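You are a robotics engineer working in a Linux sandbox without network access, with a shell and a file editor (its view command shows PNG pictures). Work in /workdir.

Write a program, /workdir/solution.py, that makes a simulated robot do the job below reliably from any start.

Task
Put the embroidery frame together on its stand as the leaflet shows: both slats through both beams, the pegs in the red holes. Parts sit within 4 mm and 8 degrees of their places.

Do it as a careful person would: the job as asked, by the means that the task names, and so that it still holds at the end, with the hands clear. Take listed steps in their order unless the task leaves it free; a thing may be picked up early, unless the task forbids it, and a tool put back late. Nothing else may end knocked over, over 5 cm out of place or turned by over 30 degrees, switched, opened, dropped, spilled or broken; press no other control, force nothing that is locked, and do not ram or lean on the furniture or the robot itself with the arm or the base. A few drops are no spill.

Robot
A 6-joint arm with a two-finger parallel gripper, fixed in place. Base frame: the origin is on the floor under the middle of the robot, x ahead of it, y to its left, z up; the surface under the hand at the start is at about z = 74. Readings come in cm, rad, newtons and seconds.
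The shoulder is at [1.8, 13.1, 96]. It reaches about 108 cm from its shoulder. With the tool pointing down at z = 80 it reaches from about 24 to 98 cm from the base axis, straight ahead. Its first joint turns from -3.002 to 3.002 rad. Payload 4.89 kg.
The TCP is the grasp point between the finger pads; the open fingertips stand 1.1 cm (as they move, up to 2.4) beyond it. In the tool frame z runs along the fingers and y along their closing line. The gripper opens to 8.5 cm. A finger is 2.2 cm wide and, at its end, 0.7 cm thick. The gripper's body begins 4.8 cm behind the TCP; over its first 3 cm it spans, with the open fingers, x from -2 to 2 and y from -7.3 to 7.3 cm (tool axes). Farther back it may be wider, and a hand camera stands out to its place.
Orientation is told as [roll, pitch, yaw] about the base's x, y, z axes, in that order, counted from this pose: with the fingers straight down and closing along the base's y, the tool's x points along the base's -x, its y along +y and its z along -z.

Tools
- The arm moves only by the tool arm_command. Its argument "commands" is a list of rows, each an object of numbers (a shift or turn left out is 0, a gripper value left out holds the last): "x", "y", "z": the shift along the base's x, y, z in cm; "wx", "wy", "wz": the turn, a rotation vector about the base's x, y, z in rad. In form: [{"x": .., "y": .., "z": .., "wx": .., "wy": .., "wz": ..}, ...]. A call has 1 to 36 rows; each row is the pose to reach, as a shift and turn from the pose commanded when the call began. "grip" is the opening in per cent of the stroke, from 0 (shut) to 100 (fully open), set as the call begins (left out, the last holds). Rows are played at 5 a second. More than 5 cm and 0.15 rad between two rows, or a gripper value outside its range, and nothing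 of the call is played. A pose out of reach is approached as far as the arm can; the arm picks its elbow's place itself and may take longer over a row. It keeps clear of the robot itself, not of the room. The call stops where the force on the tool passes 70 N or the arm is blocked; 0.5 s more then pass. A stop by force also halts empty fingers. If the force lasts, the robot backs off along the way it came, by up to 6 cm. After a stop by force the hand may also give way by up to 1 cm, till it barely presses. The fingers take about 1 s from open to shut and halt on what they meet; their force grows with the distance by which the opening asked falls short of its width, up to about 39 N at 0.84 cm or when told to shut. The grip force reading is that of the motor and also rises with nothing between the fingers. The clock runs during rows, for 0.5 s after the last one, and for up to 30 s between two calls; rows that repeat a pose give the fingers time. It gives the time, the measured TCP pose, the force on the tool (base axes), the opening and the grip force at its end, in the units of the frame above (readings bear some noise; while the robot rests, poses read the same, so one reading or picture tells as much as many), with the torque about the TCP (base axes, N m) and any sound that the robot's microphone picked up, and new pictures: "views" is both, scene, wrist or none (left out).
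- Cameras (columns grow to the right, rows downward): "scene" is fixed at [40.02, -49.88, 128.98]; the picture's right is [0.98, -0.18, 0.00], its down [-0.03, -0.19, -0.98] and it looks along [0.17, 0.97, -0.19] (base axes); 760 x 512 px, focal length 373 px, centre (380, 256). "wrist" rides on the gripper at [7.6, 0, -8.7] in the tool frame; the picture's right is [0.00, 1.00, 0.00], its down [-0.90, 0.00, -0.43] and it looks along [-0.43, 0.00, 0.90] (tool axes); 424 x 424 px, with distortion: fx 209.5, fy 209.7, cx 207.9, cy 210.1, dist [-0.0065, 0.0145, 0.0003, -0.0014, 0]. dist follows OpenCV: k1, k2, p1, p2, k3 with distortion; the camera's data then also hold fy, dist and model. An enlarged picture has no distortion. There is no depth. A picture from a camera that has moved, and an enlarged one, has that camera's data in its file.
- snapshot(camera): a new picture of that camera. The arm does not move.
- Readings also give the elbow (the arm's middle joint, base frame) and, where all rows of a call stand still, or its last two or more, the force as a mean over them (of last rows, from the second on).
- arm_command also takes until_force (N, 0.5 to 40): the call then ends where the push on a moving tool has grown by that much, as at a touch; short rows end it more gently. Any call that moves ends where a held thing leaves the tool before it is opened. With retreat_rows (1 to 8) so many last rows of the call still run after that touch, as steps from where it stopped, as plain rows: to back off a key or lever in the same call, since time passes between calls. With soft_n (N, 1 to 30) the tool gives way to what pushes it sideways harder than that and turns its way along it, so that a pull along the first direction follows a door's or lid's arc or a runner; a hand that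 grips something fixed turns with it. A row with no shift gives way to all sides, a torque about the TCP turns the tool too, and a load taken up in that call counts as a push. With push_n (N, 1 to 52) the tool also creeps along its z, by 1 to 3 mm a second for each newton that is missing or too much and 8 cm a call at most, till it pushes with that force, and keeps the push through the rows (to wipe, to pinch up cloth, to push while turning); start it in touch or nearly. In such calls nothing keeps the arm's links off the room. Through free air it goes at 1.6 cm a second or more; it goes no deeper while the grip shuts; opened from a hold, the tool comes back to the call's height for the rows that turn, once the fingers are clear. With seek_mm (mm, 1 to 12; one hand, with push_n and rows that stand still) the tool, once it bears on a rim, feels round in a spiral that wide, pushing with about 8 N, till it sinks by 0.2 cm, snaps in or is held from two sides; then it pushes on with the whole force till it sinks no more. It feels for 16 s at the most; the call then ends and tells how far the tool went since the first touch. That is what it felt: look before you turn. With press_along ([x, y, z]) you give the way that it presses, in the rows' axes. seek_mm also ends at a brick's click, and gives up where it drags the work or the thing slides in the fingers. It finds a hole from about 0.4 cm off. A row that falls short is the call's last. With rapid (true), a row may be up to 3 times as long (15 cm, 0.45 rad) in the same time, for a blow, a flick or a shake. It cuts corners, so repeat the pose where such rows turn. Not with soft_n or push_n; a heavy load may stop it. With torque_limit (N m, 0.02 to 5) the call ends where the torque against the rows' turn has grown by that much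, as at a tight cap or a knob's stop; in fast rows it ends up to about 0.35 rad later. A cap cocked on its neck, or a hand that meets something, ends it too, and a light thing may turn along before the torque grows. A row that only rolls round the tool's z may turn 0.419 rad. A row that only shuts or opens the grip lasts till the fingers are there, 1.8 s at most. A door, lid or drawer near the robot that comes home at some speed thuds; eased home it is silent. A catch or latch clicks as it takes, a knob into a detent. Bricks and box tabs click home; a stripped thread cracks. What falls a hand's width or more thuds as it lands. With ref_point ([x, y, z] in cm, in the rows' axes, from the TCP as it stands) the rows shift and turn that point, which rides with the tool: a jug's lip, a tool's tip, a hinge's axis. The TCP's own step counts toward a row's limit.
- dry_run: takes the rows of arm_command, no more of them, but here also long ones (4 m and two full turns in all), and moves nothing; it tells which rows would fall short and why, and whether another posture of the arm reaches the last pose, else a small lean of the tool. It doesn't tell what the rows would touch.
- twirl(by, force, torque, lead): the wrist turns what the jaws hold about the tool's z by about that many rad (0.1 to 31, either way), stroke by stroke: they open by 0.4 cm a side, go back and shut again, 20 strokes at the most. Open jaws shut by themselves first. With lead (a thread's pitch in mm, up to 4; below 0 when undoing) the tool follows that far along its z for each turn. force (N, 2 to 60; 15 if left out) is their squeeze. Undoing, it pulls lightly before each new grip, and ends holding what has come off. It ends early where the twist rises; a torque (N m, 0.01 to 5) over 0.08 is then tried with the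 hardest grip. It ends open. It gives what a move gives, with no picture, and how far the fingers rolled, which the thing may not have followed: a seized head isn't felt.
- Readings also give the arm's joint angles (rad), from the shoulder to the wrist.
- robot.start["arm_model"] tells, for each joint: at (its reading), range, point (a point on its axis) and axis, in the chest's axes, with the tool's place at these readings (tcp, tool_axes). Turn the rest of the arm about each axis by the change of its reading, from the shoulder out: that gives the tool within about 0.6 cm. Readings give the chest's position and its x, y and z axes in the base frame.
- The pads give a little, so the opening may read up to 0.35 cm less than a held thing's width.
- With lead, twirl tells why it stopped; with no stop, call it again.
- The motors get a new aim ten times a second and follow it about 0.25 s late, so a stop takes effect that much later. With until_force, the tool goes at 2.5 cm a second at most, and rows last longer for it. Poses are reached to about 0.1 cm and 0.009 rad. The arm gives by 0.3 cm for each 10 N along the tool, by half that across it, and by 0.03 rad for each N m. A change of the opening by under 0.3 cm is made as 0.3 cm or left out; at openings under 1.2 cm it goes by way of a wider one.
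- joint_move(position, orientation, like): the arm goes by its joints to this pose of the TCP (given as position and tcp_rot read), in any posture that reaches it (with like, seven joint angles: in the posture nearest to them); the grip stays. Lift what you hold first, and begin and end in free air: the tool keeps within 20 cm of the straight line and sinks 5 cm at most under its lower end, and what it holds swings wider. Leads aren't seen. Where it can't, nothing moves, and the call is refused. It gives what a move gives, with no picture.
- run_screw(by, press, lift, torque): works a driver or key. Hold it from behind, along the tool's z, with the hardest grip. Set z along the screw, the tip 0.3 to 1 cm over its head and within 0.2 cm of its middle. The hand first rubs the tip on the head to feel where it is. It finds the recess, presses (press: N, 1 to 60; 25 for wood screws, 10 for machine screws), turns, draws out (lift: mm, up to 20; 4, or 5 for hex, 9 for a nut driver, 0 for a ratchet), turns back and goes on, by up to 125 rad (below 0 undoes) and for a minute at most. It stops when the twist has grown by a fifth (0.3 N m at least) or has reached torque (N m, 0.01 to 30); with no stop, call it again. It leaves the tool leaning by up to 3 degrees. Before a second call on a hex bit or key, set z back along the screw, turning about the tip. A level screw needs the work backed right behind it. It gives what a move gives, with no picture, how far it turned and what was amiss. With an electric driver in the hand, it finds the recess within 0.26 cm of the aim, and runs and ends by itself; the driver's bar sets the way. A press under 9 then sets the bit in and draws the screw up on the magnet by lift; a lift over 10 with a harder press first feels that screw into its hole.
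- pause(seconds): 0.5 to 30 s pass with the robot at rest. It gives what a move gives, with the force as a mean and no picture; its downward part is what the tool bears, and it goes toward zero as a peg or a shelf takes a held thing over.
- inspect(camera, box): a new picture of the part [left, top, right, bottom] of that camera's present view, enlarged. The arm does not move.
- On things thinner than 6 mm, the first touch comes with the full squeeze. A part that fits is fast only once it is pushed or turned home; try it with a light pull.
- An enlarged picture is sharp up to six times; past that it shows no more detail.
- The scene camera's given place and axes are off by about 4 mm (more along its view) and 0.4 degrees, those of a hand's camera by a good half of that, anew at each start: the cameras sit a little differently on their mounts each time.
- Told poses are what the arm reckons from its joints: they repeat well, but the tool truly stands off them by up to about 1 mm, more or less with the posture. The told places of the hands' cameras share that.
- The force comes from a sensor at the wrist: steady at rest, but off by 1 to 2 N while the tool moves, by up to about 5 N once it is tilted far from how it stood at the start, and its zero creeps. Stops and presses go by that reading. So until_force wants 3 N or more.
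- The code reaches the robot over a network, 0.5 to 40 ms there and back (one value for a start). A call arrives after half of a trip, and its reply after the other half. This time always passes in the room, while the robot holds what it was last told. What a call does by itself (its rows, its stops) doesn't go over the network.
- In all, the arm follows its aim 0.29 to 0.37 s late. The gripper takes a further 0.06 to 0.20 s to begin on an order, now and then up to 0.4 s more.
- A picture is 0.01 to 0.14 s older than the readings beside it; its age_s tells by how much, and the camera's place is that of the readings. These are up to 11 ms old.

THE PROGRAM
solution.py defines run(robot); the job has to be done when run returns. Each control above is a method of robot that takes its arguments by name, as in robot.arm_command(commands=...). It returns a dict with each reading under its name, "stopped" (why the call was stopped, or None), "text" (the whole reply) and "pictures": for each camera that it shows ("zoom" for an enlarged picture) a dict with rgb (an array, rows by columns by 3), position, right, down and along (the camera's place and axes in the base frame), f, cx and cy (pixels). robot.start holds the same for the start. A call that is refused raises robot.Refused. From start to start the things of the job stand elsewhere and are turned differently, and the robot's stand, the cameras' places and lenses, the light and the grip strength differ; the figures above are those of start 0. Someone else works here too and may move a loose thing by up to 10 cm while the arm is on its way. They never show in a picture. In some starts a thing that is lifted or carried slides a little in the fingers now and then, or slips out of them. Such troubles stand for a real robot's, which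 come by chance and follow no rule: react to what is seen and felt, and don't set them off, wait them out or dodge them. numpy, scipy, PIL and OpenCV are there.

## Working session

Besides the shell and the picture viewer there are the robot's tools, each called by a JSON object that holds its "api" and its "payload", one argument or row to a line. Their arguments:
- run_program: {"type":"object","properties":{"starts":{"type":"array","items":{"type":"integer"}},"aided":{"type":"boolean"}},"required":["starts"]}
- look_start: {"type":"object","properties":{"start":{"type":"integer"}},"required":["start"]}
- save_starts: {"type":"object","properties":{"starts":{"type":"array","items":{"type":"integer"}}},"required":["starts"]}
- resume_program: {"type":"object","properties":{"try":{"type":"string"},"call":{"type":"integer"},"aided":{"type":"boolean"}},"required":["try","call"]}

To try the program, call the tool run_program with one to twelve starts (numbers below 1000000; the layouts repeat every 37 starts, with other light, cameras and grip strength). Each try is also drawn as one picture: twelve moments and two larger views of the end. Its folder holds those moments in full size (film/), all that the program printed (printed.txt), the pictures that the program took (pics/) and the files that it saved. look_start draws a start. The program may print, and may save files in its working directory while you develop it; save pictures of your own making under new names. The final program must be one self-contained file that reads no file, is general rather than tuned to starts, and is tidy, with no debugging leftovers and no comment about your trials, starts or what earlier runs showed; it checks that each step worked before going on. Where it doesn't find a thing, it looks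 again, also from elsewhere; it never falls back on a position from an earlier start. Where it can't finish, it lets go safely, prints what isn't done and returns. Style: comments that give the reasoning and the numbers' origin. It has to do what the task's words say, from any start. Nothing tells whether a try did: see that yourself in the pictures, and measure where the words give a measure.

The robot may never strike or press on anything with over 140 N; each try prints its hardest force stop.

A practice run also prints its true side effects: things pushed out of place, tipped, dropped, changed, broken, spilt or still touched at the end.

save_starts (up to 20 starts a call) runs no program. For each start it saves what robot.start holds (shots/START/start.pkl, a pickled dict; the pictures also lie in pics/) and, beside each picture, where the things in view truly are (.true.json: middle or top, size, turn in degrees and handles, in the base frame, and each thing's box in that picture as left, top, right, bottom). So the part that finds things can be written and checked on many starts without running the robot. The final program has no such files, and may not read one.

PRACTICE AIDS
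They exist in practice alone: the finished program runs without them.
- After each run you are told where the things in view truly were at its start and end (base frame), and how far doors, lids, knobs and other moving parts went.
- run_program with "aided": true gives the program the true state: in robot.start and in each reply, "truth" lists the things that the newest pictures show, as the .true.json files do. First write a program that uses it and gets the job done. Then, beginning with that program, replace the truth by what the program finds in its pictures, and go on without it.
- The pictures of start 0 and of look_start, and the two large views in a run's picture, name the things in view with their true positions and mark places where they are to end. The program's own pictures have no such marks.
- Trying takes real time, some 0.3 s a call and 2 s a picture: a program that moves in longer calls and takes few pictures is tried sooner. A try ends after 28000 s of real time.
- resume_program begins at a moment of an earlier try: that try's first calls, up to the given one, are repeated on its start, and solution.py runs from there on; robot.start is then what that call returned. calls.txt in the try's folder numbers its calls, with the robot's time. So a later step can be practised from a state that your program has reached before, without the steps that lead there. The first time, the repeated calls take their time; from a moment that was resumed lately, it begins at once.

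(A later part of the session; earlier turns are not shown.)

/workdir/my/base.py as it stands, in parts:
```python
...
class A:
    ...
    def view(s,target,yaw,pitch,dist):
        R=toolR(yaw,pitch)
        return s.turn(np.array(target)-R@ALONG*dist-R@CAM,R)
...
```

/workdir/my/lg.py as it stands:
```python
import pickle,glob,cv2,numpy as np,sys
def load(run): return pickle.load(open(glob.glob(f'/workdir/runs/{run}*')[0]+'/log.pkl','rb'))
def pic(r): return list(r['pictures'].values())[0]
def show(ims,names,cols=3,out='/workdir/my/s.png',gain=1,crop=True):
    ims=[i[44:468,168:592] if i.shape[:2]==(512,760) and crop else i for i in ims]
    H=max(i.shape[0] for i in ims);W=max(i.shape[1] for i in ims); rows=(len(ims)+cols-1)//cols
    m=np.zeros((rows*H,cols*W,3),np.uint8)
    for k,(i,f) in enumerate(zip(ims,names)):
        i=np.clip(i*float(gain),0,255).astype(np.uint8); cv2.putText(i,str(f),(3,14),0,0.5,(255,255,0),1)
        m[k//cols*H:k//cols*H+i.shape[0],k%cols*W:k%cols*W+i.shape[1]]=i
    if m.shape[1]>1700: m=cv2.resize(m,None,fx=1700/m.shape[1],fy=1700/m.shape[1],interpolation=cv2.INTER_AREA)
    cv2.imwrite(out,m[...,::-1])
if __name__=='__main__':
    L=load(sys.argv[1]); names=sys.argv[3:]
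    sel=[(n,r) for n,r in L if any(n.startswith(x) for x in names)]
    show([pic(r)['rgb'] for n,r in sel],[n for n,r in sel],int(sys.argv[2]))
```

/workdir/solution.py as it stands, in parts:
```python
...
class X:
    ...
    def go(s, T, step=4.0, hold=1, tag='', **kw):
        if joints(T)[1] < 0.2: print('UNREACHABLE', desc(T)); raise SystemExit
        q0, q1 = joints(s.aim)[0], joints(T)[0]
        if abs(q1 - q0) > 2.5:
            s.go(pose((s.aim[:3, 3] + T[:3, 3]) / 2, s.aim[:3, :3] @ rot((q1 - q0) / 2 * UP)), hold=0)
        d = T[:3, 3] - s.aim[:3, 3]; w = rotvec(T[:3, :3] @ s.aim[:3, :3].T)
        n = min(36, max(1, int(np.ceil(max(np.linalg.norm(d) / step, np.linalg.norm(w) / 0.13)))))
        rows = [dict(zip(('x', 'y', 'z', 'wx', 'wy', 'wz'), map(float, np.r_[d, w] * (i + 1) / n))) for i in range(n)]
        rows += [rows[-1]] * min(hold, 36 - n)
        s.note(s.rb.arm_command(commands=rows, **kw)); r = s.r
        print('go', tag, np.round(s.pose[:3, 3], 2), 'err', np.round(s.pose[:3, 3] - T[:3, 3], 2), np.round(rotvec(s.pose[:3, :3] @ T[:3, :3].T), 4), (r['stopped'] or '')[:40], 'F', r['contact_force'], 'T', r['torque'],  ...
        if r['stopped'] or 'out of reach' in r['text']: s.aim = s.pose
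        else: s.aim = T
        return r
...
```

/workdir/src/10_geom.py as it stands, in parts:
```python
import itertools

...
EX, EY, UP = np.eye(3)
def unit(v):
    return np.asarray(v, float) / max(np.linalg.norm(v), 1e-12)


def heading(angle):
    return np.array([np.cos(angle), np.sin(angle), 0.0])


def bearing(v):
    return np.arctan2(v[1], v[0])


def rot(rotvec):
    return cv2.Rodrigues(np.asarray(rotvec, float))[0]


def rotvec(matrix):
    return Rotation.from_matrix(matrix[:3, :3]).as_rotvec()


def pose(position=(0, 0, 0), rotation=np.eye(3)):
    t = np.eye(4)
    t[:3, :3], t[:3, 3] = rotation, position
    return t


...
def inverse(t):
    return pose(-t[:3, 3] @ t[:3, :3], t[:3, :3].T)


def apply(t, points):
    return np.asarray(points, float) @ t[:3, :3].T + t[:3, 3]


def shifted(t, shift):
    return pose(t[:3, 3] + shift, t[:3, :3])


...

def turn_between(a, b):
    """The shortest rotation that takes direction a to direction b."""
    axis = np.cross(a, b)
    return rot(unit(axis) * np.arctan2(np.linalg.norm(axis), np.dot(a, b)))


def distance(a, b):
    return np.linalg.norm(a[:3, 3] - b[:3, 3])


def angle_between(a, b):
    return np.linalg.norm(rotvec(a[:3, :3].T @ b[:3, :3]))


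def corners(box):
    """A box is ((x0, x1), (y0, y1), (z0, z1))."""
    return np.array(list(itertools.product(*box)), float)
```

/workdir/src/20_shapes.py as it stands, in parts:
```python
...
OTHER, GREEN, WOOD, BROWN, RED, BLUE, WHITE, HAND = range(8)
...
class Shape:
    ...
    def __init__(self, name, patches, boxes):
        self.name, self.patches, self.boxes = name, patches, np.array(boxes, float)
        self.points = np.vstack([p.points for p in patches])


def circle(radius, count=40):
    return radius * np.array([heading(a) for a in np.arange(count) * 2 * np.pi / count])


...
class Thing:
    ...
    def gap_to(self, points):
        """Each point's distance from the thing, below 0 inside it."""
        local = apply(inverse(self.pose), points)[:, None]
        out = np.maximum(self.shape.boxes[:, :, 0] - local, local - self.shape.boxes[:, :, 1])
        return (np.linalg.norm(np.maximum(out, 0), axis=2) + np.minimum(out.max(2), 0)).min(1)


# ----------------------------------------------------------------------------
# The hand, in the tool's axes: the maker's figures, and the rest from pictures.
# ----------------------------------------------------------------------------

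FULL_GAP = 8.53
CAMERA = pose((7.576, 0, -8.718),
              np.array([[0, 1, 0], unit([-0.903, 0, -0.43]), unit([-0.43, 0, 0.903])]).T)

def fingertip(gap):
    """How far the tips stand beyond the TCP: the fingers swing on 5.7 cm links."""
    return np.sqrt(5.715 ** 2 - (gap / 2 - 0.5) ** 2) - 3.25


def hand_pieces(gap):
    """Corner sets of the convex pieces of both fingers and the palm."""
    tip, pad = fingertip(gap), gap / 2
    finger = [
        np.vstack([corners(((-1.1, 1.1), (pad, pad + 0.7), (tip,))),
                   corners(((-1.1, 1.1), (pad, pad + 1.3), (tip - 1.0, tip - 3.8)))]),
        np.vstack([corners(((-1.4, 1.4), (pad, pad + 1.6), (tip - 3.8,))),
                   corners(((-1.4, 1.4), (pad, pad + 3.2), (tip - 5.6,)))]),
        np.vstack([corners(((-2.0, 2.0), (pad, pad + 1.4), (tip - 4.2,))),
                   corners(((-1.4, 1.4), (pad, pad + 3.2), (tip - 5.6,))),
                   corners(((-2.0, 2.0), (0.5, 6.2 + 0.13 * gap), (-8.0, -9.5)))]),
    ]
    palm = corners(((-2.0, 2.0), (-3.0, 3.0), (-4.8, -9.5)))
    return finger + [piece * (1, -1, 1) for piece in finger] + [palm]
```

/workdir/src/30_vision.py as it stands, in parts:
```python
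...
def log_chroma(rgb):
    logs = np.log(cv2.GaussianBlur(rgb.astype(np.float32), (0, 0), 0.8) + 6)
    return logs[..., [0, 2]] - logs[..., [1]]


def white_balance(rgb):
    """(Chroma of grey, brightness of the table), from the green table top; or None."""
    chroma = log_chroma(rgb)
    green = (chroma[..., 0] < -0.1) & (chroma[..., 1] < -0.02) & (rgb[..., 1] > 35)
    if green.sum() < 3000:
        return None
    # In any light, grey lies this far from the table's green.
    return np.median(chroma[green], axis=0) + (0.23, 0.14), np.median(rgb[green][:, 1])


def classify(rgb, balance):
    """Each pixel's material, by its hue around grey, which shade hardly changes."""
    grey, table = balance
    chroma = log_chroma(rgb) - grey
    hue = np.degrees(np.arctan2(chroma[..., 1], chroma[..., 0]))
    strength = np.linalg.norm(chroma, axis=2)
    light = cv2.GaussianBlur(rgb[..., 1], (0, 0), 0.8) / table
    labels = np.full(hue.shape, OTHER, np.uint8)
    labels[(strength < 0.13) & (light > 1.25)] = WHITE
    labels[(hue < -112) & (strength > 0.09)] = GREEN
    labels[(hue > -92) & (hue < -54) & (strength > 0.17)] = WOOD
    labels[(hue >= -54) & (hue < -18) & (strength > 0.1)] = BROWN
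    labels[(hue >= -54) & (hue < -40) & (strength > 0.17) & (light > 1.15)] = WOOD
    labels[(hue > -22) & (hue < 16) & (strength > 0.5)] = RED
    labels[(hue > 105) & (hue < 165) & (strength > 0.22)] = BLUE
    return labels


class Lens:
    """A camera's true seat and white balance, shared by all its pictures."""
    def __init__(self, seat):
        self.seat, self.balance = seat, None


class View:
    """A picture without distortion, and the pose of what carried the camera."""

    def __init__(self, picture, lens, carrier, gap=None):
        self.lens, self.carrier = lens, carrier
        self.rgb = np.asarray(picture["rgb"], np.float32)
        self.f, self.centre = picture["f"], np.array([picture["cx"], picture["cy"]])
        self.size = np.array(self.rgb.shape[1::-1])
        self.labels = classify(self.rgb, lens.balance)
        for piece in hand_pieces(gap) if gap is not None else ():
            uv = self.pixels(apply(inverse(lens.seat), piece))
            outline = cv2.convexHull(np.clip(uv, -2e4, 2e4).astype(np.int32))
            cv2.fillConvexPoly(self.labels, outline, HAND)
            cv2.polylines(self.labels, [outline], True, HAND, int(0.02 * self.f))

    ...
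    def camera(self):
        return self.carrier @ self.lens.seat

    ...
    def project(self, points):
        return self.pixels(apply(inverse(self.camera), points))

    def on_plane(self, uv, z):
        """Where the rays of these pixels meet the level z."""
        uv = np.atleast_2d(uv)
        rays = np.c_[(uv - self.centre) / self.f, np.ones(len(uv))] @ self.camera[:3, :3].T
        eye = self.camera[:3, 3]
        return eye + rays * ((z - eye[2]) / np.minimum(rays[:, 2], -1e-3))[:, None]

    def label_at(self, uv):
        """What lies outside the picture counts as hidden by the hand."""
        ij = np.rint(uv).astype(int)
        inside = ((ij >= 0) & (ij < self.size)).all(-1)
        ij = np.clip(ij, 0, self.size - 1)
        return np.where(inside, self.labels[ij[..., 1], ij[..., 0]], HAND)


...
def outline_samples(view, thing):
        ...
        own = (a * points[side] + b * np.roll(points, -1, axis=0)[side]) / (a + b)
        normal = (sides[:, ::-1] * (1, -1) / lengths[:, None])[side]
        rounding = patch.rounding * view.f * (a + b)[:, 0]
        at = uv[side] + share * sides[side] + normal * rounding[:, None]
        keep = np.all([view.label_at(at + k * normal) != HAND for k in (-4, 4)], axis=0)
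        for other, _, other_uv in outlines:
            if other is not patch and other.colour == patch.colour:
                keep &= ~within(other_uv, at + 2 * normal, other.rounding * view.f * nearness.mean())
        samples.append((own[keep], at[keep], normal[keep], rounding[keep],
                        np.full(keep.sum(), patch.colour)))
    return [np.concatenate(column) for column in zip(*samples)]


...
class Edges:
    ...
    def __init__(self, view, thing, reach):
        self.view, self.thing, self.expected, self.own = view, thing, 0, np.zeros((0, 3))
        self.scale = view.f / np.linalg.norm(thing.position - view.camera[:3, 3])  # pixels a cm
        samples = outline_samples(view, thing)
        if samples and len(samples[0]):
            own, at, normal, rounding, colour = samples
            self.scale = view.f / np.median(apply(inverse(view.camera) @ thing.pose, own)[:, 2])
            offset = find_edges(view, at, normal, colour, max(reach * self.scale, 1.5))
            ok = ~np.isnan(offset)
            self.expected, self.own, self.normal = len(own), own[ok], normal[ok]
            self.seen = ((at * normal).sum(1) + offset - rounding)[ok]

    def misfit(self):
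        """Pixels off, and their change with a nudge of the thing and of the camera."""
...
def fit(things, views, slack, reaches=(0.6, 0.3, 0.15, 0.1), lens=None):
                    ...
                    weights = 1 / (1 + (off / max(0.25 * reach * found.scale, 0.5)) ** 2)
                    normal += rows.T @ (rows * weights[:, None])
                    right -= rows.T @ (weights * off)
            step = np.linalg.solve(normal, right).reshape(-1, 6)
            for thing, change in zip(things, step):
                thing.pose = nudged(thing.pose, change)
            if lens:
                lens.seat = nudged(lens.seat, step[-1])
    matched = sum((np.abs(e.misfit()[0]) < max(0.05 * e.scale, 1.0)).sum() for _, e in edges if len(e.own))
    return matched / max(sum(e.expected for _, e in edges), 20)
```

```bash
cd /workdir && tail -n +8 runs/010_start6/printed.txt | cut -c1-200 | head -32; python3 my/lg.py 010 4 hover touch in open sc
```

```text
go  [ 45.25  40.96 100.01] err [ 0.01 -0.01  0.01] [-0.0006  0.0022 -0.0049]  F [0.2, -0.3, 0.0] T [0.03, 0.04, 0.03] 8.53 0.2
go  [12.95 50.62 89.86] err [ 0.01 -0.04 -0.04] [ 0.0011  0.0038 -0.0014]  F [-0.1, 0.2, -0.4] T [-0.01, -0.02, 0.0] 8.53 0.0
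peg 0.9611650485436893 [13.673 56.365 74.66 ] yaw 142.50 tilt [-0.  0.]
reach (np.float64(1.3559938845469293), np.float64(43.50402513389827))
go  [16.14 54.42 90.53] err [ 0.02 -0.07 -0.01] [-0.0005  0.0046 -0.0027]  F [-1.0, 1.0, 2.4] T [-0.22, -0.31, -0.02] 3.04 0.2
go  [16.1  54.5  78.53] err [-0.02  0.01 -0.01] [ 0.0007  0.0062 -0.0017]  F [0.0, 1.4, 2.5] T [-0.25, -0.23, 0.08] 3.01 0.1
0.9159663865546218 [13.743 56.416 74.66 ] yaw 142.61 tilt [-0.01  0.  ]
go  [16.22 54.5  76.57] err [0.1  0.01 0.03] [ 0.0017  0.0054 -0.0033]  F [0.5, 1.3, 2.8] T [-0.27, -0.21, 0.11] 3.01 0.3
0.8135593220338984 [0.518 0.031 3.615] [162.71   0.38  76.42]
go grip [16.22 54.5  76.57] err [0.1  0.01 0.03] [ 0.0017  0.0054 -0.0033]  F [0.3, 1.6, 2.7] T [-0.28, -0.21, 0.12] 1.4 39.5
0.8225806451612904 [0.519 0.027 3.616] [ 1.6282e+02 -2.0000e-02  7.6480e+01]
go  [16.16 54.47 92.56] err [ 0.04 -0.02  0.02] [ 0.0017  0.0054 -0.0033]  F [-0.2, 2.4, 2.4] T [-0.33, -0.24, 0.14] 1.4 39.7
0.8360655737704918 [0.518 0.019 3.615] [162.75   0.21  76.46]
reach (np.float64(1.3355517061540187), np.float64(44.101364786198694))
go  [48.38 26.52 93.04] err [-0.02 -0.02  0.01] [ 0.0024 -0.0004  0.0008]  F [-1.6, -0.3, -0.5] T [-0.01, -0.19, 0.14] 1.4 39.9
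go  [48.4  26.56 85.26] err [-0.    0.02  0.03] [ 0.0024 -0.0004 -0.0012]  F [-1.6, -0.2, -0.7] T [-0.03, -0.19, 0.14] 1.4 39.3
0.7735849056603774 [0.518 0.024 3.615] [162.66   0.52  76.43]
go  [48.44 26.55 84.23] err [ 0.04  0.01 -0.  ] [ 0.0024 -0.0004 -0.0012]  F [-1.9, -0.8, -1.0] T [0.02, -0.26, 0.21] 1.4 39.8
   [-1.195 -0.035 -0.016] [ 0.07 -0.08 -0.11]
go  [48.43 26.57 82.97] err [0.03 0.03 0.34] [ 0.0024 -0.0004 -0.0012] stopped in row 12: the force on the tool F [-1.3, -0.5, 0.5] T [0.06, -0.18, 0.17] 1.4 39.9
   [ 0.065 -0.042  0.005] [ 0.07 -0.08 -0.11]
go  [48.41 26.59 82.96] err [-0.02  0.02  1.59] [-0.0053 -0.0074  0.0003] stopped in row 5: the force on the tool  F [-1.3, -0.6, 1.1] T [0.04, -0.21, 0.17] 1.4 40.2
   [ 0.058 -0.047  0.005] [ 0.05  0.43 -0.2 ]
go grip [48.42 26.59 82.97] err [0.01 0.   0.01] [0.0005 0.008  0.0005]  F [-1.6, -0.6, -0.2] T [0.05, -0.18, 0.17] 2.45 0.0
go  [46.65 28.34 86.01] err [ 0.05 -0.09 -0.01] [0.0005 0.008  0.0005]  F [-1.6, 0.1, -1.5] T [-0.12, -0.28, 0.11] 2.45 0.0
go  [46.64 28.4  94.  ] err [ 0.04 -0.03 -0.02] [0.0039 0.006  0.0037]  F [-1.1, -1.2, -1.1] T [0.04, -0.18, 0.17] 2.45 0.1
go  [ 46.63  28.39 100.01] err [ 0.03 -0.04  0.01] [0.0054 0.0031 0.0013]  F [-1.3, -0.1, -1.0] T [-0.07, -0.21, 0.1] 8.53 0.1
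go  [22.28 71.08 89.88] err [ 0.03 -0.06 -0.02] [-0.0072  0.0002  0.0012]  F [-0.9, -0.3, -0.1] T [0.03, -0.13, 0.0] 8.53 0.1
peg 0.941747572815534 [23.29  76.785 74.66 ] yaw 140.40 tilt [-0.  0.]
reach (np.float64(1.5841560425501129), np.float64(21.263042735310947))
go  [25.73 74.79 90.52] err [ 0.07 -0.03 -0.02] [0.0073 0.0048 0.    ]  F [0.2, 1.5, 2.2] T [-0.28, -0.2, 0.09] 2.94 0.1
go  [25.73 74.81 78.49] err [ 0.07 -0.01 -0.05] [0.0068 0.0052 0.0028]  F [-0.2, 0.8, 2.5] T [-0.21, -0.25, 0.01] 2.94 0.1
```

View /workdir/my/s.png

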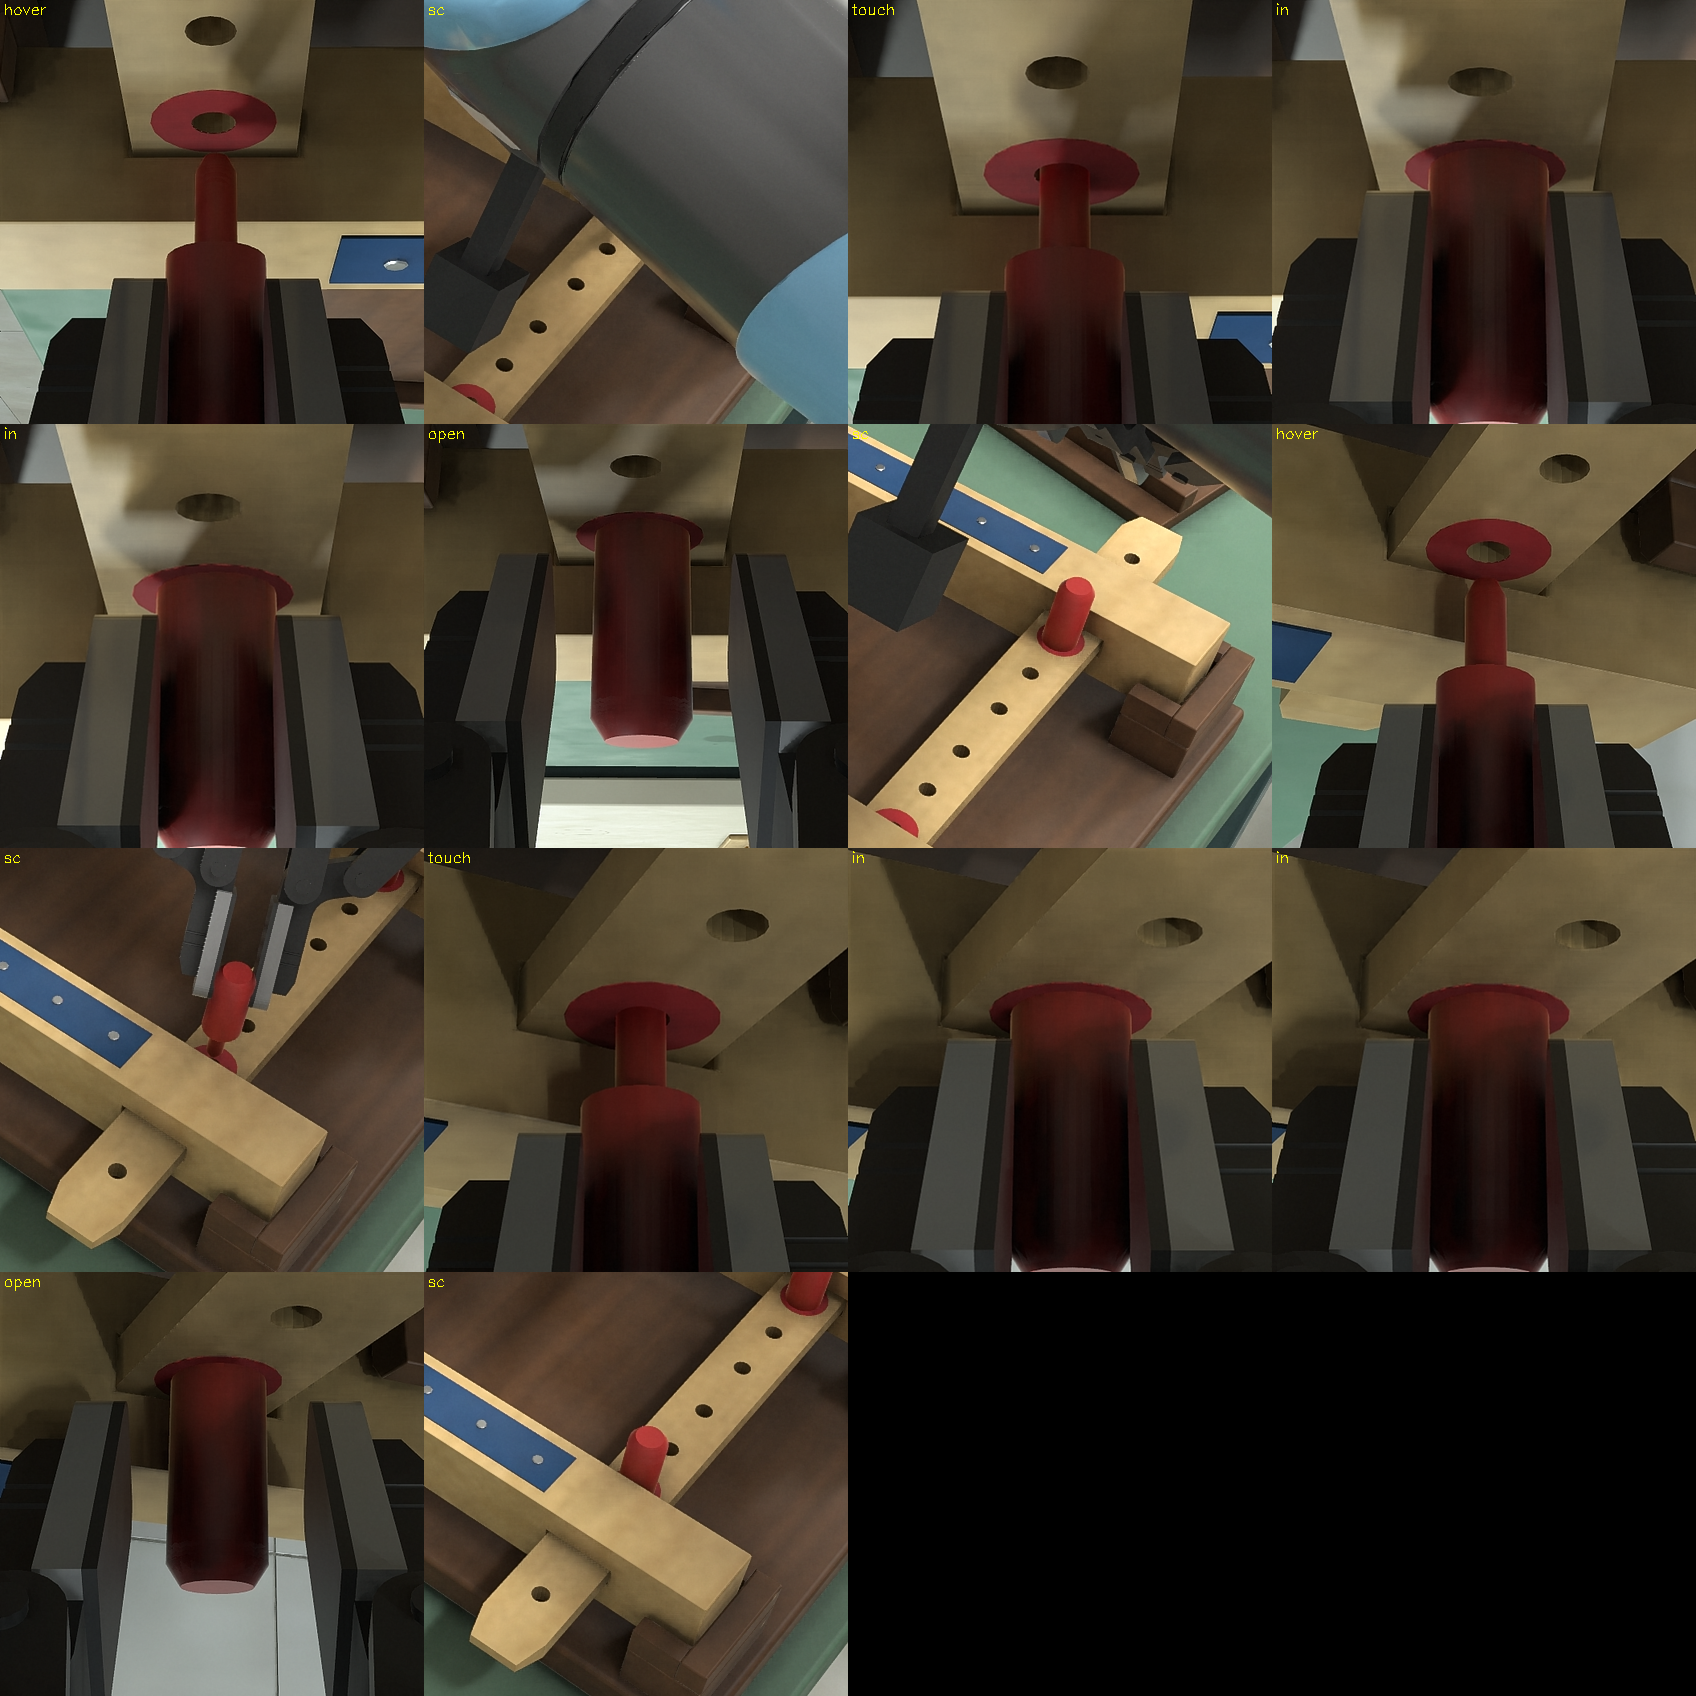

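```bash
cd /workdir && python3 - <<'E'
s=open('src/10_geom.py').read()
s=s.replace('''def turn_between(a, b):''','''def swung(t, centre, turn):
    """The pose after a turn (a rotation vector) about a point."""
    return pose(centre, rot(turn)) @ shifted(t, -centre)


def reversed_ends(t):
    """The same place for a bar whose two ends are alike."""
    return t @ np.diag([-1.0, -1.0, 1.0, 1.0])


def wrapped(angle):
    return (angle + np.pi) % (2 * np.pi) - np.pi


def turn_between(a, b):''')
s=s.rstrip()+'''


def lattice(ends, spacing):
    """Points that fill a solid with eight corners, listed in the order of corners()."""
    cube = np.reshape(ends, (2, 2, 2, 3))
    shares = [np.linspace(0, 1, 1 + max(1, int(np.ceil(
        np.linalg.norm(np.diff(cube, axis=k), axis=3).max() / spacing)))) for k in range(3)]
    return np.einsum("ai,bj,ck,ijkn->abcn", *[np.c_[1 - s, s] for s in shares], cube).reshape(-1, 3)


'''
open('src/10_geom.py','w').write(s)

s=open('src/20_shapes.py').read()
s=s.replace('''        self.points = np.vstack([p.points for p in patches])
''','''        self.points = np.vstack([p.points for p in patches])
        self.colour = patches[0].colour
        self.bounds = np.array([self.boxes[:, :, 0].min(0), self.boxes[:, :, 1].max(0)])
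''')
s=s.replace('''        return (np.linalg.norm(np.maximum(out, 0), axis=2) + np.minimum(out.max(2), 0)).min(1)
''','''        return (np.linalg.norm(np.maximum(out, 0), axis=2) + np.minimum(out.max(2), 0)).min(1)

    def entry(self, eye, points):
        """How far along the ray from the eye (1 at its point) the thing begins; inf if missed."""
        start = apply(inverse(self.pose), eye)
        rays = apply(inverse(self.pose), points) - start + 1e-9
        faces = (self.shape.boxes - start[:, None]) / rays[:, None, :, None]
        near, far = faces.min(3).max(2), faces.max(3).min(2)
        return np.where((near < far) & (near > 0), near, np.inf).min(1)
''')
open('src/20_shapes.py','w').write(s)
E
python3 - <<'E'
import pickle,numpy as np
d=pickle.load(open('/workdir/shots/3/start.pkl','rb')); print(d.keys()); print(d['arm_model']); print(d['text'][:900])
E
```

```text
dict_keys(['stopped', 'text', 'clock', 'position', 'tcp_rot', 'contact_force', 'torque', 'finger_gap', 'finger_force', 'joint angles', 'elbow', 'chest position', 'chest axes', 'pictures', 'arm_model'])
{'at': [-0.37751, 0.17017, 0.0, 1.59872, 1.76889, 1.57062, -0.37769], 'range': [[-2.96706, 2.96706], [-1.65806, 1.95477], [0.0, 0.0], [0.03491, 2.86234], [-1.15192, 4.76475], [-2.96706, 2.96706], [-3.05433, 3.05433]], 'point': [[6.0, 0.0, 0.0], [11.09, 12.83, 0.0], [11.09, 12.83, 0.0], [12.95, -2.0, 41.89], [48.68, -16.17, 34.17], [53.36, -4.37, 34.17], [62.65, -8.05, 24.17]], 'axis': [[0.0, 0.0, 1.0], [0.3687, 0.9296, 0.0], [0.0, 0.0, 0.0], [0.3687, 0.9296, 0.0], [-0.3687, -0.9296, 0.0], [-0.9296, 0.3687, 0.0], [0.0001, 0.0002, -1.0]], 'slides': [False, False, False, False, False, False, False], 'tcp': [62.65, -8.05, 9.96], 'tool_axes': [[-1.0, -0.0001, -0.0001], [-0.0001, 1.0, 0.0002], [0.0001,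 0.0002, -1.0]]}
clock: 0.0
position: [62.65, -8.02, 105.96]
tcp_rot: [0.0, 0.0, 0.0]
contact_force: [0.0, 0.0, 0.0]
torque: [0.0, 0.0, 0.0]
finger_gap: 8.52
finger_force: 0.1
joint angles: [-0.377, 0.171, 0.0, 1.599, 1.77, 1.571, -0.377]
elbow: [13.0, -2.02, 137.9]
chest position: [0.0, -0.01, 96.0]
chest axes: [[1.0, 0.0004, 0.0], [-0.0004, 1.0, 0.0], [0.0, 0.0, 1.0]]
```

```bash
cd /workdir && python3 - <<'E'
s=open('src/20_shapes.py').read()
i=s.index('def hand_pieces(gap):')
s=s[:i]+'''def hand_pieces(gap):
    """The eight corners of each convex piece of both fingers and the palm."""
    tip, pad = fingertip(gap), gap / 2
    sections = [corners(((-half, half), (inner, outer), (z,))) for z, half, inner, outer in (
        (tip, 1.1, pad, pad + 0.7), (tip - 1.0, 1.1, pad, pad + 1.3),
        (tip - 3.7, 1.1, pad, pad + 1.3), (tip - 4.0, 2.0, pad, pad + 1.7),
        (tip - 5.6, 2.0, 0.7 * pad, pad + 3.2), (-8.0, 2.0, 0.5, 6.2 + 0.13 * gap))]
    finger = [np.vstack(pair) for pair in zip(sections, sections[1:])]
    palm = corners(((-2.0, 2.0), (-3.0, 3.0), (-4.8, -9.5)))
    return finger + [piece * (1, -1, 1) for piece in finger] + [palm]


@functools.lru_cache(maxsize=None)
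def hand_balls(gap):
    """Balls (x, y, z, radius) that stand for the hand; the fingers' ends are drawn finely."""
    groups = [(lattice(piece, 0.45), 0.0) if piece[:, 2].min() > fingertip(gap) - 3.8
              else (lattice(piece, 1.6), 0.3) for piece in hand_pieces(gap)]
    groups += [
        (apply(CAMERA, lattice(corners(((-1.2, 1.2), (-1.2, 1.2), (-2.4, 0))), 1.2)), 0.3),
        (np.linspace((8.1, 0, -9.8), (3.5, 0, -14), 5), 1.2),                       # its strut
        (lattice(corners(((-5.4, -3), (-2.2, 2.2), (-12.3, -8.3))), 1.4), 0.3),     # plug box
        (circle(3.75, 20) - 8.5 * UP, 0.3),
        (np.outer([-12.5, -15, -18, -21], UP), 4.6),
    ]
    return np.vstack([np.c_[points, np.full(len(points), radius)] for points, radius in groups])


'''
s=s.replace('''        self.bounds = np.array''','''        self.filling = np.vstack([lattice(corners(box), 0.8) for box in self.boxes])
        self.bounds = np.array''')
open('src/20_shapes.py','w').write(s)
s=open('src/10_geom.py').read()
s=s.replace("import itertools","import functools\nimport itertools")
open('src/10_geom.py','w').write(s)

s=open('src/30_vision.py').read()
s=s.replace('''    def __init__(self, picture, lens, carrier, gap=None):
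        self.lens, self.carrier = lens, carrier''','''    def __init__(self, picture, lens, carrier, gap, things):
        self.lens, self.carrier = lens, carrier
        self.things = things        # whatever may hide something in it''')
s=s.replace("for piece in hand_pieces(gap) if gap is not None else ():","for piece in hand_pieces(gap):")
s=s.replace('''        samples.append((own[keep], at[keep], normal[keep], rounding[keep],
''','''        eye, beside = view.camera[:3, 3], view.rays(at + 3 * normal) / (a + b)
        for other in view.things:
            if other is not thing:
                entry = other.entry(eye, eye + beside)
                blends = np.isfinite(entry) & (other.shape.colour == patch.colour)
                keep &= (entry > 0.99) & ~blends
        samples.append((own[keep], at[keep], normal[keep], rounding[keep],
''')
s=s.replace('''    def on_plane(self, uv, z):
        """Where the rays of these pixels meet the level z."""
        uv = np.atleast_2d(uv)
        rays = np.c_[(uv - self.centre) / self.f, np.ones(len(uv))] @ self.camera[:3, :3].T
        eye = self.camera[:3, 3]
''','''    def rays(self, uv):
        uv = np.atleast_2d(uv)
        return np.c_[(uv - self.centre) / self.f, np.ones(len(uv))] @ self.camera[:3, :3].T

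    def on_plane(self, uv, z):
        """Where the rays of these pixels meet the level z."""
        eye, rays = self.camera[:3, 3], self.rays(uv)
''')
s=s.replace('''        self.view, self.thing, self.expected, self.own = view, thing, 0, np.zeros((0, 3))
''','''        self.view, self.thing = view, thing
        self.own, self.kinds, self.found = np.zeros((0, 3)), np.zeros(0, int), np.zeros(0, bool)
''')
s=s.replace('''            ok = ~np.isnan(offset)
            self.expected, self.own, self.normal = len(own), own[ok], normal[ok]
            self.seen = ((at * normal).sum(1) + offset - rounding)[ok]
''','''            self.found = ok = ~np.isnan(offset)
            self.own, self.normal = own[ok], normal[ok]
            self.seen = ((at * normal).sum(1) + offset - rounding)[ok]
            # Ends are short but tell as much as sides do, so they are kept apart.
            along = view.project(apply(thing.pose, own + 0.1 * EX)) - view.project(apply(thing.pose, own))
            is_end = np.abs((along * normal).sum(1)) > 0.6 * np.linalg.norm(along, axis=1)
            self.kinds = 2 * colour + is_end

    def matches(self):
        """For each outline sample, whether the picture has an edge right there."""
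        close = self.found.copy()
        if close.any():
            close[self.found] = np.abs(self.misfit()[0]) < max(0.06 * self.scale, 1.2)
        return close
''')
s=s.replace('''    matched = sum((np.abs(e.misfit()[0]) < max(0.05 * e.scale, 1.0)).sum() for _, e in edges if len(e.own))
    return matched / max(sum(e.expected for _, e in edges), 20)
''','''    kinds = np.concatenate([found.kinds for _, found in edges])
    matches = np.concatenate([found.matches() for _, found in edges])
    groups = [matches[kinds == kind] for kind in set(kinds)]
    weights = [min(len(group), 8) for group in groups]
    return sum(w * group.mean() for w, group in zip(weights, groups)) / max(sum(weights), 12)
''')
open('src/30_vision.py','w').write(s)
E
cat > src/40_arm.py <<'E'
# ----------------------------------------------------------------------------
# The arm
# ----------------------------------------------------------------------------

# Sizes and joint ranges are those that robot.start["arm_model"] tells.
SHOULDER = np.array([6.0, 0.0, 96.0])   # on the first joint's axis
ARM_LENGTH = 42.5 + 39.2
ARM_FOLDED = 14.0
SIDE_OFFSET = 13.4
WRIST_LINK = 10.0
HAND_LENGTH = 24.2
ROLL_RANGE = 2.98                       # of the last joint's 3.054
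DOWN = np.diag([-1.0, 1.0, -1.0])       # the tool's axes at roll = pitch = yaw = 0

MAX_ROWS = 36
ROW_TURN = 0.12                         # a row may turn by 0.15 rad and shift by 5 cm
# Paces in cm a row. A stop comes a good row late, and the arm takes 7 N for each
# mm of that, so where a touch is expected it creeps.
BRISK, GUARDED, CREEP = 4.0, 0.5, 0.12
TOUCH = 4.0                             # N; clear of the sensor's 1 to 2 N of drift


class Trouble(Exception):
    """A step did not go as expected. The job looks again and goes on from what it sees."""


class Posture:
    """How the arm stands for a pose of the tool."""

    def __init__(self, tool):
        fingers = tool[:3, 2]
        wrist = tool[:3, 3] - HAND_LENGTH * fingers
        radius = max(np.hypot(*(wrist - SHOULDER)[:2]), SIDE_OFFSET)
        side = heading(bearing(wrist - SHOULDER) - np.arcsin(SIDE_OFFSET / radius) + np.pi / 2)
        link = unit(np.cross(fingers, side))
        knee = wrist - WRIST_LINK * link
        forearm = knee - SIDE_OFFSET * side
        stretch = np.linalg.norm(forearm - SHOULDER)
        self.roll = np.arctan2(np.cross(tool[:3, 0], link) @ fingers, -link @ tool[:3, 0])
        self.spare = min(ARM_LENGTH - stretch, stretch - 2 * ARM_FOLDED, 50 * (ROLL_RANGE - abs(self.roll)))
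        joints = [wrist, (wrist + knee) / 2, knee, (knee + forearm) / 2, forearm]
        self.balls = np.c_[joints, np.full(len(joints), 6.0)]


def round_base(tool):
    """A pose as radius, bearing, height, lean (two numbers) and spin about the fingers.

    Even steps of these swing the arm round its base, and never past the last joint's stop.
    """
    out = tool[:3, 3] - SHOULDER
    rotation = rot(-bearing(out) * UP) @ tool[:3, :3]
    lean = turn_between(-UP, rotation[:, 2])
    roll = Posture(tool).roll
    spin = wrapped(bearing((lean.T @ rotation @ DOWN)[:, 0]) + roll) - roll
    return np.r_[np.hypot(*out[:2]), bearing(out), tool[2, 3], rotvec(lean)[:2], spin]


def from_base(radius, angle, height, lean_x, lean_y, spin):
    position = SHOULDER + radius * heading(angle) + (height - SHOULDER[2]) * UP
    return pose(position, rot(angle * UP) @ rot((lean_x, lean_y, 0)) @ rot(spin * UP) @ DOWN)


def swing(a, b):
    """Poses a row apart, between two given by round_base."""
    change = np.abs(b - a)
    length = np.linalg.norm([change[0], change[1] * max(a[0], b[0]), change[2]])
    turn = np.hypot(*change[3:5]) + change[1] + change[5]
    count = int(np.ceil(max(length / BRISK, turn / ROW_TURN)))
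    return [from_base(*(a + (b - a) * (k + 1) / count)) for k in range(count)]


def straight(a, b, pace):
    turn = rotvec(b[:3, :3] @ a[:3, :3].T)
    count = max(1, int(np.ceil(max(distance(a, b) / pace, np.linalg.norm(turn) / (ROW_TURN * pace / BRISK)))))
    return [pose(a[:3, 3] + s * (b[:3, 3] - a[:3, 3]), rot(s * turn) @ a[:3, :3])
            for s in np.arange(1, count + 1) / count]


class Arm:
    """Moves the tool, keeps track of what it holds, and takes pictures."""

    def __init__(self, robot):
        self.robot, self.lens = robot, Lens(CAMERA)
        self.held = self.in_hand = None
        self.note(robot.start)
        self.aim = self.pose        # the pose last commanded, which rows count from

    def note(self, reply):
        rotation = Rotation.from_euler("xyz", reply["tcp_rot"]).as_matrix() @ DOWN
        self.pose, self.gap = pose(reply["position"], rotation), reply["finger_gap"]
        if self.held:
            self.held.pose = self.pose @ self.in_hand

    def follow(self, poses, **options):
        """Go through these poses; False if a touch or anything else ended it early."""
        poses = poses + poses[-1:]      # the tool lags by a row or two
        for first in range(0, len(poses), MAX_ROWS):
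            batch, gap = poses[first:first + MAX_ROWS], self.gap
            moves = [np.r_[p[:3, 3] - self.aim[:3, 3], rotvec(p[:3, :3] @ self.aim[:3, :3].T)] for p in batch]
            rows = [dict(zip(("x", "y", "z", "wx", "wy", "wz"), move.tolist())) for move in moves]
            reply = self.robot.arm_command(commands=rows, **options)
            self.note(reply)
            self.aim = batch[-1]
            cut_short = reply["stopped"] or distance(self.pose, self.aim) > 0.6
            if cut_short:
                kept_turn = angle_between(self.pose, self.aim) < 0.012
                self.aim = pose(self.pose[:3, 3], (self.aim if kept_turn else self.pose)[:3, :3])
            if self.held and self.gap < gap - 0.5:
                name, self.held = self.held.shape.name, None
                raise Trouble(f"the {name} slipped out of the fingers")
            if cut_short:
                return False
        return True

    def move(self, goal):
        """A straight move that is known to be free."""
        if not self.follow(straight(self.aim, goal, BRISK / 2)):
            raise Trouble("the arm was stopped on its way")

    def feel(self, goal, pace=GUARDED, force=TOUCH):
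        """A straight move that ends at a touch; True if nothing was met."""
        return self.follow(straight(self.aim, goal, pace), until_force=force)

    def set_gap(self, gap):
        self.follow([self.aim], grip=float(np.clip(100 * gap / 8.5, 0, 100)))

    def picture(self, things, target=None, radius=None):
        """The hand camera's view without distortion: all of it, or a ball enlarged."""
        size = 424      # pixels; the focal length is about half of that
        centre, half = np.full(2, size / 2), size / 2
        if target is not None:
            x, y, depth = apply(inverse(self.pose @ self.lens.seat), target)
            half = np.clip(size / 2 * radius / depth, size / 12 + 1, size / 2)
            centre = np.clip(centre + size / 2 * np.array([x, y]) / depth, half, size - half)
        box = np.r_[centre - half, centre + half].round().astype(int).tolist()
        picture = self.robot.inspect(camera="wrist", box=box)["pictures"]["zoom"]
        self.lens.weigh(picture["rgb"])
        return View(picture, self.lens, self.pose, self.gap, things)


E
python3 - <<'E'
s=open('/workdir/src/30_vision.py').read()
i=s.index('def white_balance'); j=s.index('def classify')
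s=s[:i]+s[j:]
s=s.replace('''        self.seat, self.balance = seat, None
''','''        self.seat = seat
        self.balance, self.evidence = (np.zeros(2), 100.0), 0

    def weigh(self, rgb):
        """Take grey and the brightness from the green table top, till enough of it was seen."""
        chroma = log_chroma(rgb)
        green = (chroma[..., 0] < -0.1) & (chroma[..., 1] < -0.02) & (rgb[..., 1] > 35)
        if green.mean() > self.evidence and self.evidence < 0.25:
            # In any light, grey lies this far from the table's green.
            self.balance = np.median(chroma[green], axis=0) + (0.23, 0.14), np.median(rgb[green][:, 1])
            self.evidence = green.mean()
''')
open('/workdir/src/30_vision.py','w').write(s)
E
cat > my/dbg.py <<'E'


# ---- development only ----
import pickle as _pk, time as _tm
_LOG = []
def desc(T): return '%s y%.2f t%s' % (np.round(T[:3, 3], 2), np.degrees(bearing(T[:3, 0])), np.round(np.degrees(np.arcsin(np.clip(T[2, :2],-1,1))), 2))
def d6(T): return '%s %s' % (np.round(T[:3, 3], 2), np.round(np.degrees(rotvec(T)), 2))
np.set_printoptions(suppress=True)
import sys as _sys
def _where(k=2):
    f = _sys._getframe(k); n = []
    while f and len(n) < 4:
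        if f.f_code.co_name not in ('follow', '_follow', '<listcomp>', '<genexpr>'): n.append(f.f_code.co_name)
        f = f.f_back
    return '<'.join(n[:3])
class _Robot:
    def __init__(s, r): s.r = r; s.start = r.start; s.Refused = r.Refused; s.n = 0; s.last = r.start
    def __getattr__(s, name):
        def call(**kw):
            s.n += 1; rep = getattr(s.r, name)(**kw)
            if name == 'inspect':
                s.pic = (s.n, rep['pictures']['zoom'], rep.get('truth'))
            elif 'position' in rep:
                s.last = rep
                extra = [l for l in rep['text'].split('\n') if ':' in l and l.split(':')[0] not in ('clock','position','tcp_rot','contact_force','torque','finger_gap','finger_force','joint angles','elbow','joints allow a turn about the tool\'s z of','chest position','chest axes') or ':' not in l]
                print(' #%d t%.0f %s r%d %s gap %.2f F%s %s' % (s.n, rep['clock'], _where(), len(kw.get('commands', [])), rep['position'], rep['finger_gap'], rep['contact_force'], ' '.join(extra).replace('the force on the tool changed by as much as was asked; the commanded pose now lies on the row\'s line, as far along as the tool got','TOUCH')[:200]))
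            return rep
        return call
_picture = Arm.picture
def _pic(self, things, target=None, radius=None):
    v = _picture(self, things, target, radius); n, p, truth = self.robot.pic
    v.rec = dict(n=n, where=_where(), picture={k: p[k] for k in ('rgb', 'f', 'cx', 'cy')}, truth=truth, carrier=self.pose, gap=self.gap, seat=self.lens.seat, balance=self.lens.balance,
                 things=[(t.shape.name, t.pose.copy()) for t in things], fits=[])
    _LOG.append(v.rec); print(' #%d picture %s' % (n, v.rec['where'])); return v
Arm.picture = _pic
_fit = fit
def fit(things, views, slack, *a, **k):
    before = [t.pose for t in things]; q = _fit(things, views, slack, *a, **k)
    for t, b in zip(things, before):
        views[-1].rec['fits'].append((t.shape.name, b, t.pose.copy(), q, _where()))
        if _where().split('<')[0] not in ('best_of','weed'): print('    fit %s %s q%.2f %s moved %s' % (_where().split('<')[0], t.shape.name, q, desc(t.pose), d6(inverse(b) @ t.pose)))
    return q
_run = run
def run(robot):
    try: _run(_Robot(robot))
    finally: _pk.dump(_LOG, open('log.pkl', 'wb'))
E
cat > my/e6.py <<'E'
def run(robot):
    arm = Arm(robot); arm.picture([])
    b0 = round_base(arm.pose)[1]
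    def at(b):
        goal = np.array([61, b, 115, 0, -0.17, 0]); a = round_base(arm.aim)
        arm.follow(swing(a, goal)); v = arm.picture([]); print(Posture(arm.pose).roll, arm.robot.last['joint angles'][6]); return v
    v0 = at(b0)
    for sgn in (1, -1):
        v, b = v0, b0
        for k in range(5):
            pts = np.array([SHOULDER + r * heading(b + sgn * a) - 22 * UP for r in range(50, 100, 4) for a in np.linspace(0.4, 0.65, 5)])
            share = (v.label_at(v.project(pts)) == GREEN).mean(); print(sgn, np.degrees(b), share)
            if share < 0.1: break
            b += sgn * 0.44; v = at(b)
E
cat src/[0-4]*.py my/e6.py my/dbg.py > solution.py
```

```text
(no output)
```

{"api": "run_program", "payload": {
  "starts": [0,28],
  "aided": true
}}

```text
start 0: the program ran to its end; ended at 12 s after 9 calls; force stops 0; side effects: none; picture: runs/011_start0/film.png
truly, at the start (base frame, cm): frame stand middle [61.1, 47.5, 76.6], turned -47.0 degrees; frame beam middle [47.1, 59.8, 75.6], turned -45.0 degrees; frame beam middle [22.3, 63.5, 75.6], turned -125.0 degrees; frame slat middle [78.5, 24.4, 76.3], turned -62.0 degrees; frame slat middle [85.6, 28.1, 76.3], turned -62.0 degrees; frame peg middle [41.6, 67.7, 74.7], turned -159.0 degrees; frame peg middle [34.2, 53.2, 74.7], turned -46.0 degrees; frame peg middle [58.9, 79.4, 74.7], turned 117.0 degrees; frame peg middle [51.1, 58.6, 74.7], turned 133.0 degrees; slat rest middle [82.1, 26.3, 74.9], turned -62.0 degrees
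truly, at the end (base frame, cm): frame stand middle [61.1, 47.5, 76.6], turned -47.0 degrees; frame beam middle [47.1, 59.8, 75.6], turned -45.0 degrees; frame beam middle [22.3, 63.5, 75.6], turned -125.0 degrees; frame slat middle [78.5, 24.4, 76.3], turned -62.0 degrees; frame slat middle [85.6, 28.1, 76.3], turned -62.0 degrees; frame peg middle [41.6, 67.7, 74.7], turned -159.0 degrees; frame peg middle [34.2, 53.2, 74.7], turned -46.0 degrees; frame peg middle [58.9, 79.4, 74.7], turned 117.0 degrees; frame peg middle [51.1, 58.6, 74.7], turned 133.0 degrees
 #1 picture run<run<<module>
 #2 t2 at<run<run r8 [57.7, 32.27, 115.0] gap 8.53 F[0.8, 0.0, -0.2] 
 #3 picture at<run<run
-0.23256256029979666 -0.232
1 31.947278451212625 0.6153846153846154
 #4 t4 at<run<run r8 [39.03, 51.24, 114.99] gap 8.53 F[0.5, -0.1, 0.3] 
 #5 picture at<run<run
-0.23180424710112466 -0.232
1 57.15742143696885 0.4153846153846154
 #6 t7 at<run<run r8 [14.05, 60.44, 115.0] gap 8.53 F[1.0, -0.1, 0.0] 
 #7 picture at<run<run
-0.23193256519185165 -0.232
1 82.36756442272507 0.0
-1 31.947278451212625 0.49230769230769234
 #8 t12 at<run<run r22 [66.54, 7.14, 114.99] gap 8.53 F[0.6, 0.2, -0.5] 
 #9 picture at<run<run
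-0.2338358897351499 -0.232
-1 6.737135465456403 0.015384615384615385

start 28: the program ran to its end; ended at 9 s after 9 calls; force stops 0; side effects: none; picture: runs/011_start28/film.png
truly, at the start (base frame, cm): frame stand middle [63.3, -29.5, 76.6], turned 100.0 degrees; frame beam middle [59.8, -9.9, 75.6], turned -85.0 degrees; frame beam middle [62.1, -3.5, 75.6], turned -87.0 degrees; frame slat middle [49.9, -61.0, 76.3], turned -97.0 degrees; frame slat middle [57.9, -61.9, 76.3], turned -97.0 degrees; frame peg middle [49.4, 1.4, 74.7], turned 71.0 degrees; frame peg middle [78.2, 8.4, 74.7], turned 55.0 degrees; frame peg middle [53.5, 11.8, 74.7], turned 0.0 degrees; frame peg middle [89.8, -5.8, 74.7], turned 103.0 degrees; peg block middle [61.6, 7.0, 75.0], turned -90.0 degrees
truly, at the end (base frame, cm): frame stand middle [63.3, -29.5, 76.6], turned 100.0 degrees; frame beam middle [59.8, -9.9, 75.6], turned -85.0 degrees; frame slat middle [49.9, -61.0, 76.3], turned -97.0 degrees; frame slat middle [57.9, -61.9, 76.3], turned -97.0 degrees; slat rest middle [53.9, -61.4, 74.9], turned -97.0 degrees
 #1 picture run<run<<module>
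 #2 t2 at<run<run r5 [64.23, 18.22, 115.01] gap 8.51 F[0.1, -0.2, -0.5] 
 #3 picture at<run<run
-0.23382683149315678 -0.234
1 17.33202551185467 0.09230769230769231
-1 17.33202551185467 0.47692307692307695
 #4 t4 at<run<run r8 [66.37, -8.32, 115.01] gap 8.51 F[0.9, -0.1, -0.4] 
 #5 picture at<run<run
-0.23342754424840934 -0.234
-1 -7.8781174739015505 0.38461538461538464
 #6 t6 at<run<run r8 [57.09, -33.23, 114.99] gap 8.51 F[0.5, 0.3, -0.3] 
 #7 picture at<run<run
-0.23641583484787726 -0.236
-1 -33.088260459657775 0.3384615384615385
 #8 t8 at<run<run r8 [38.03, -51.87, 115.0] gap 8.51 F[0.4, 0.6, 0.0] 
 #9 picture at<run<run
-0.23442523972545382 -0.236
-1 -58.298403445413996 0.0
```

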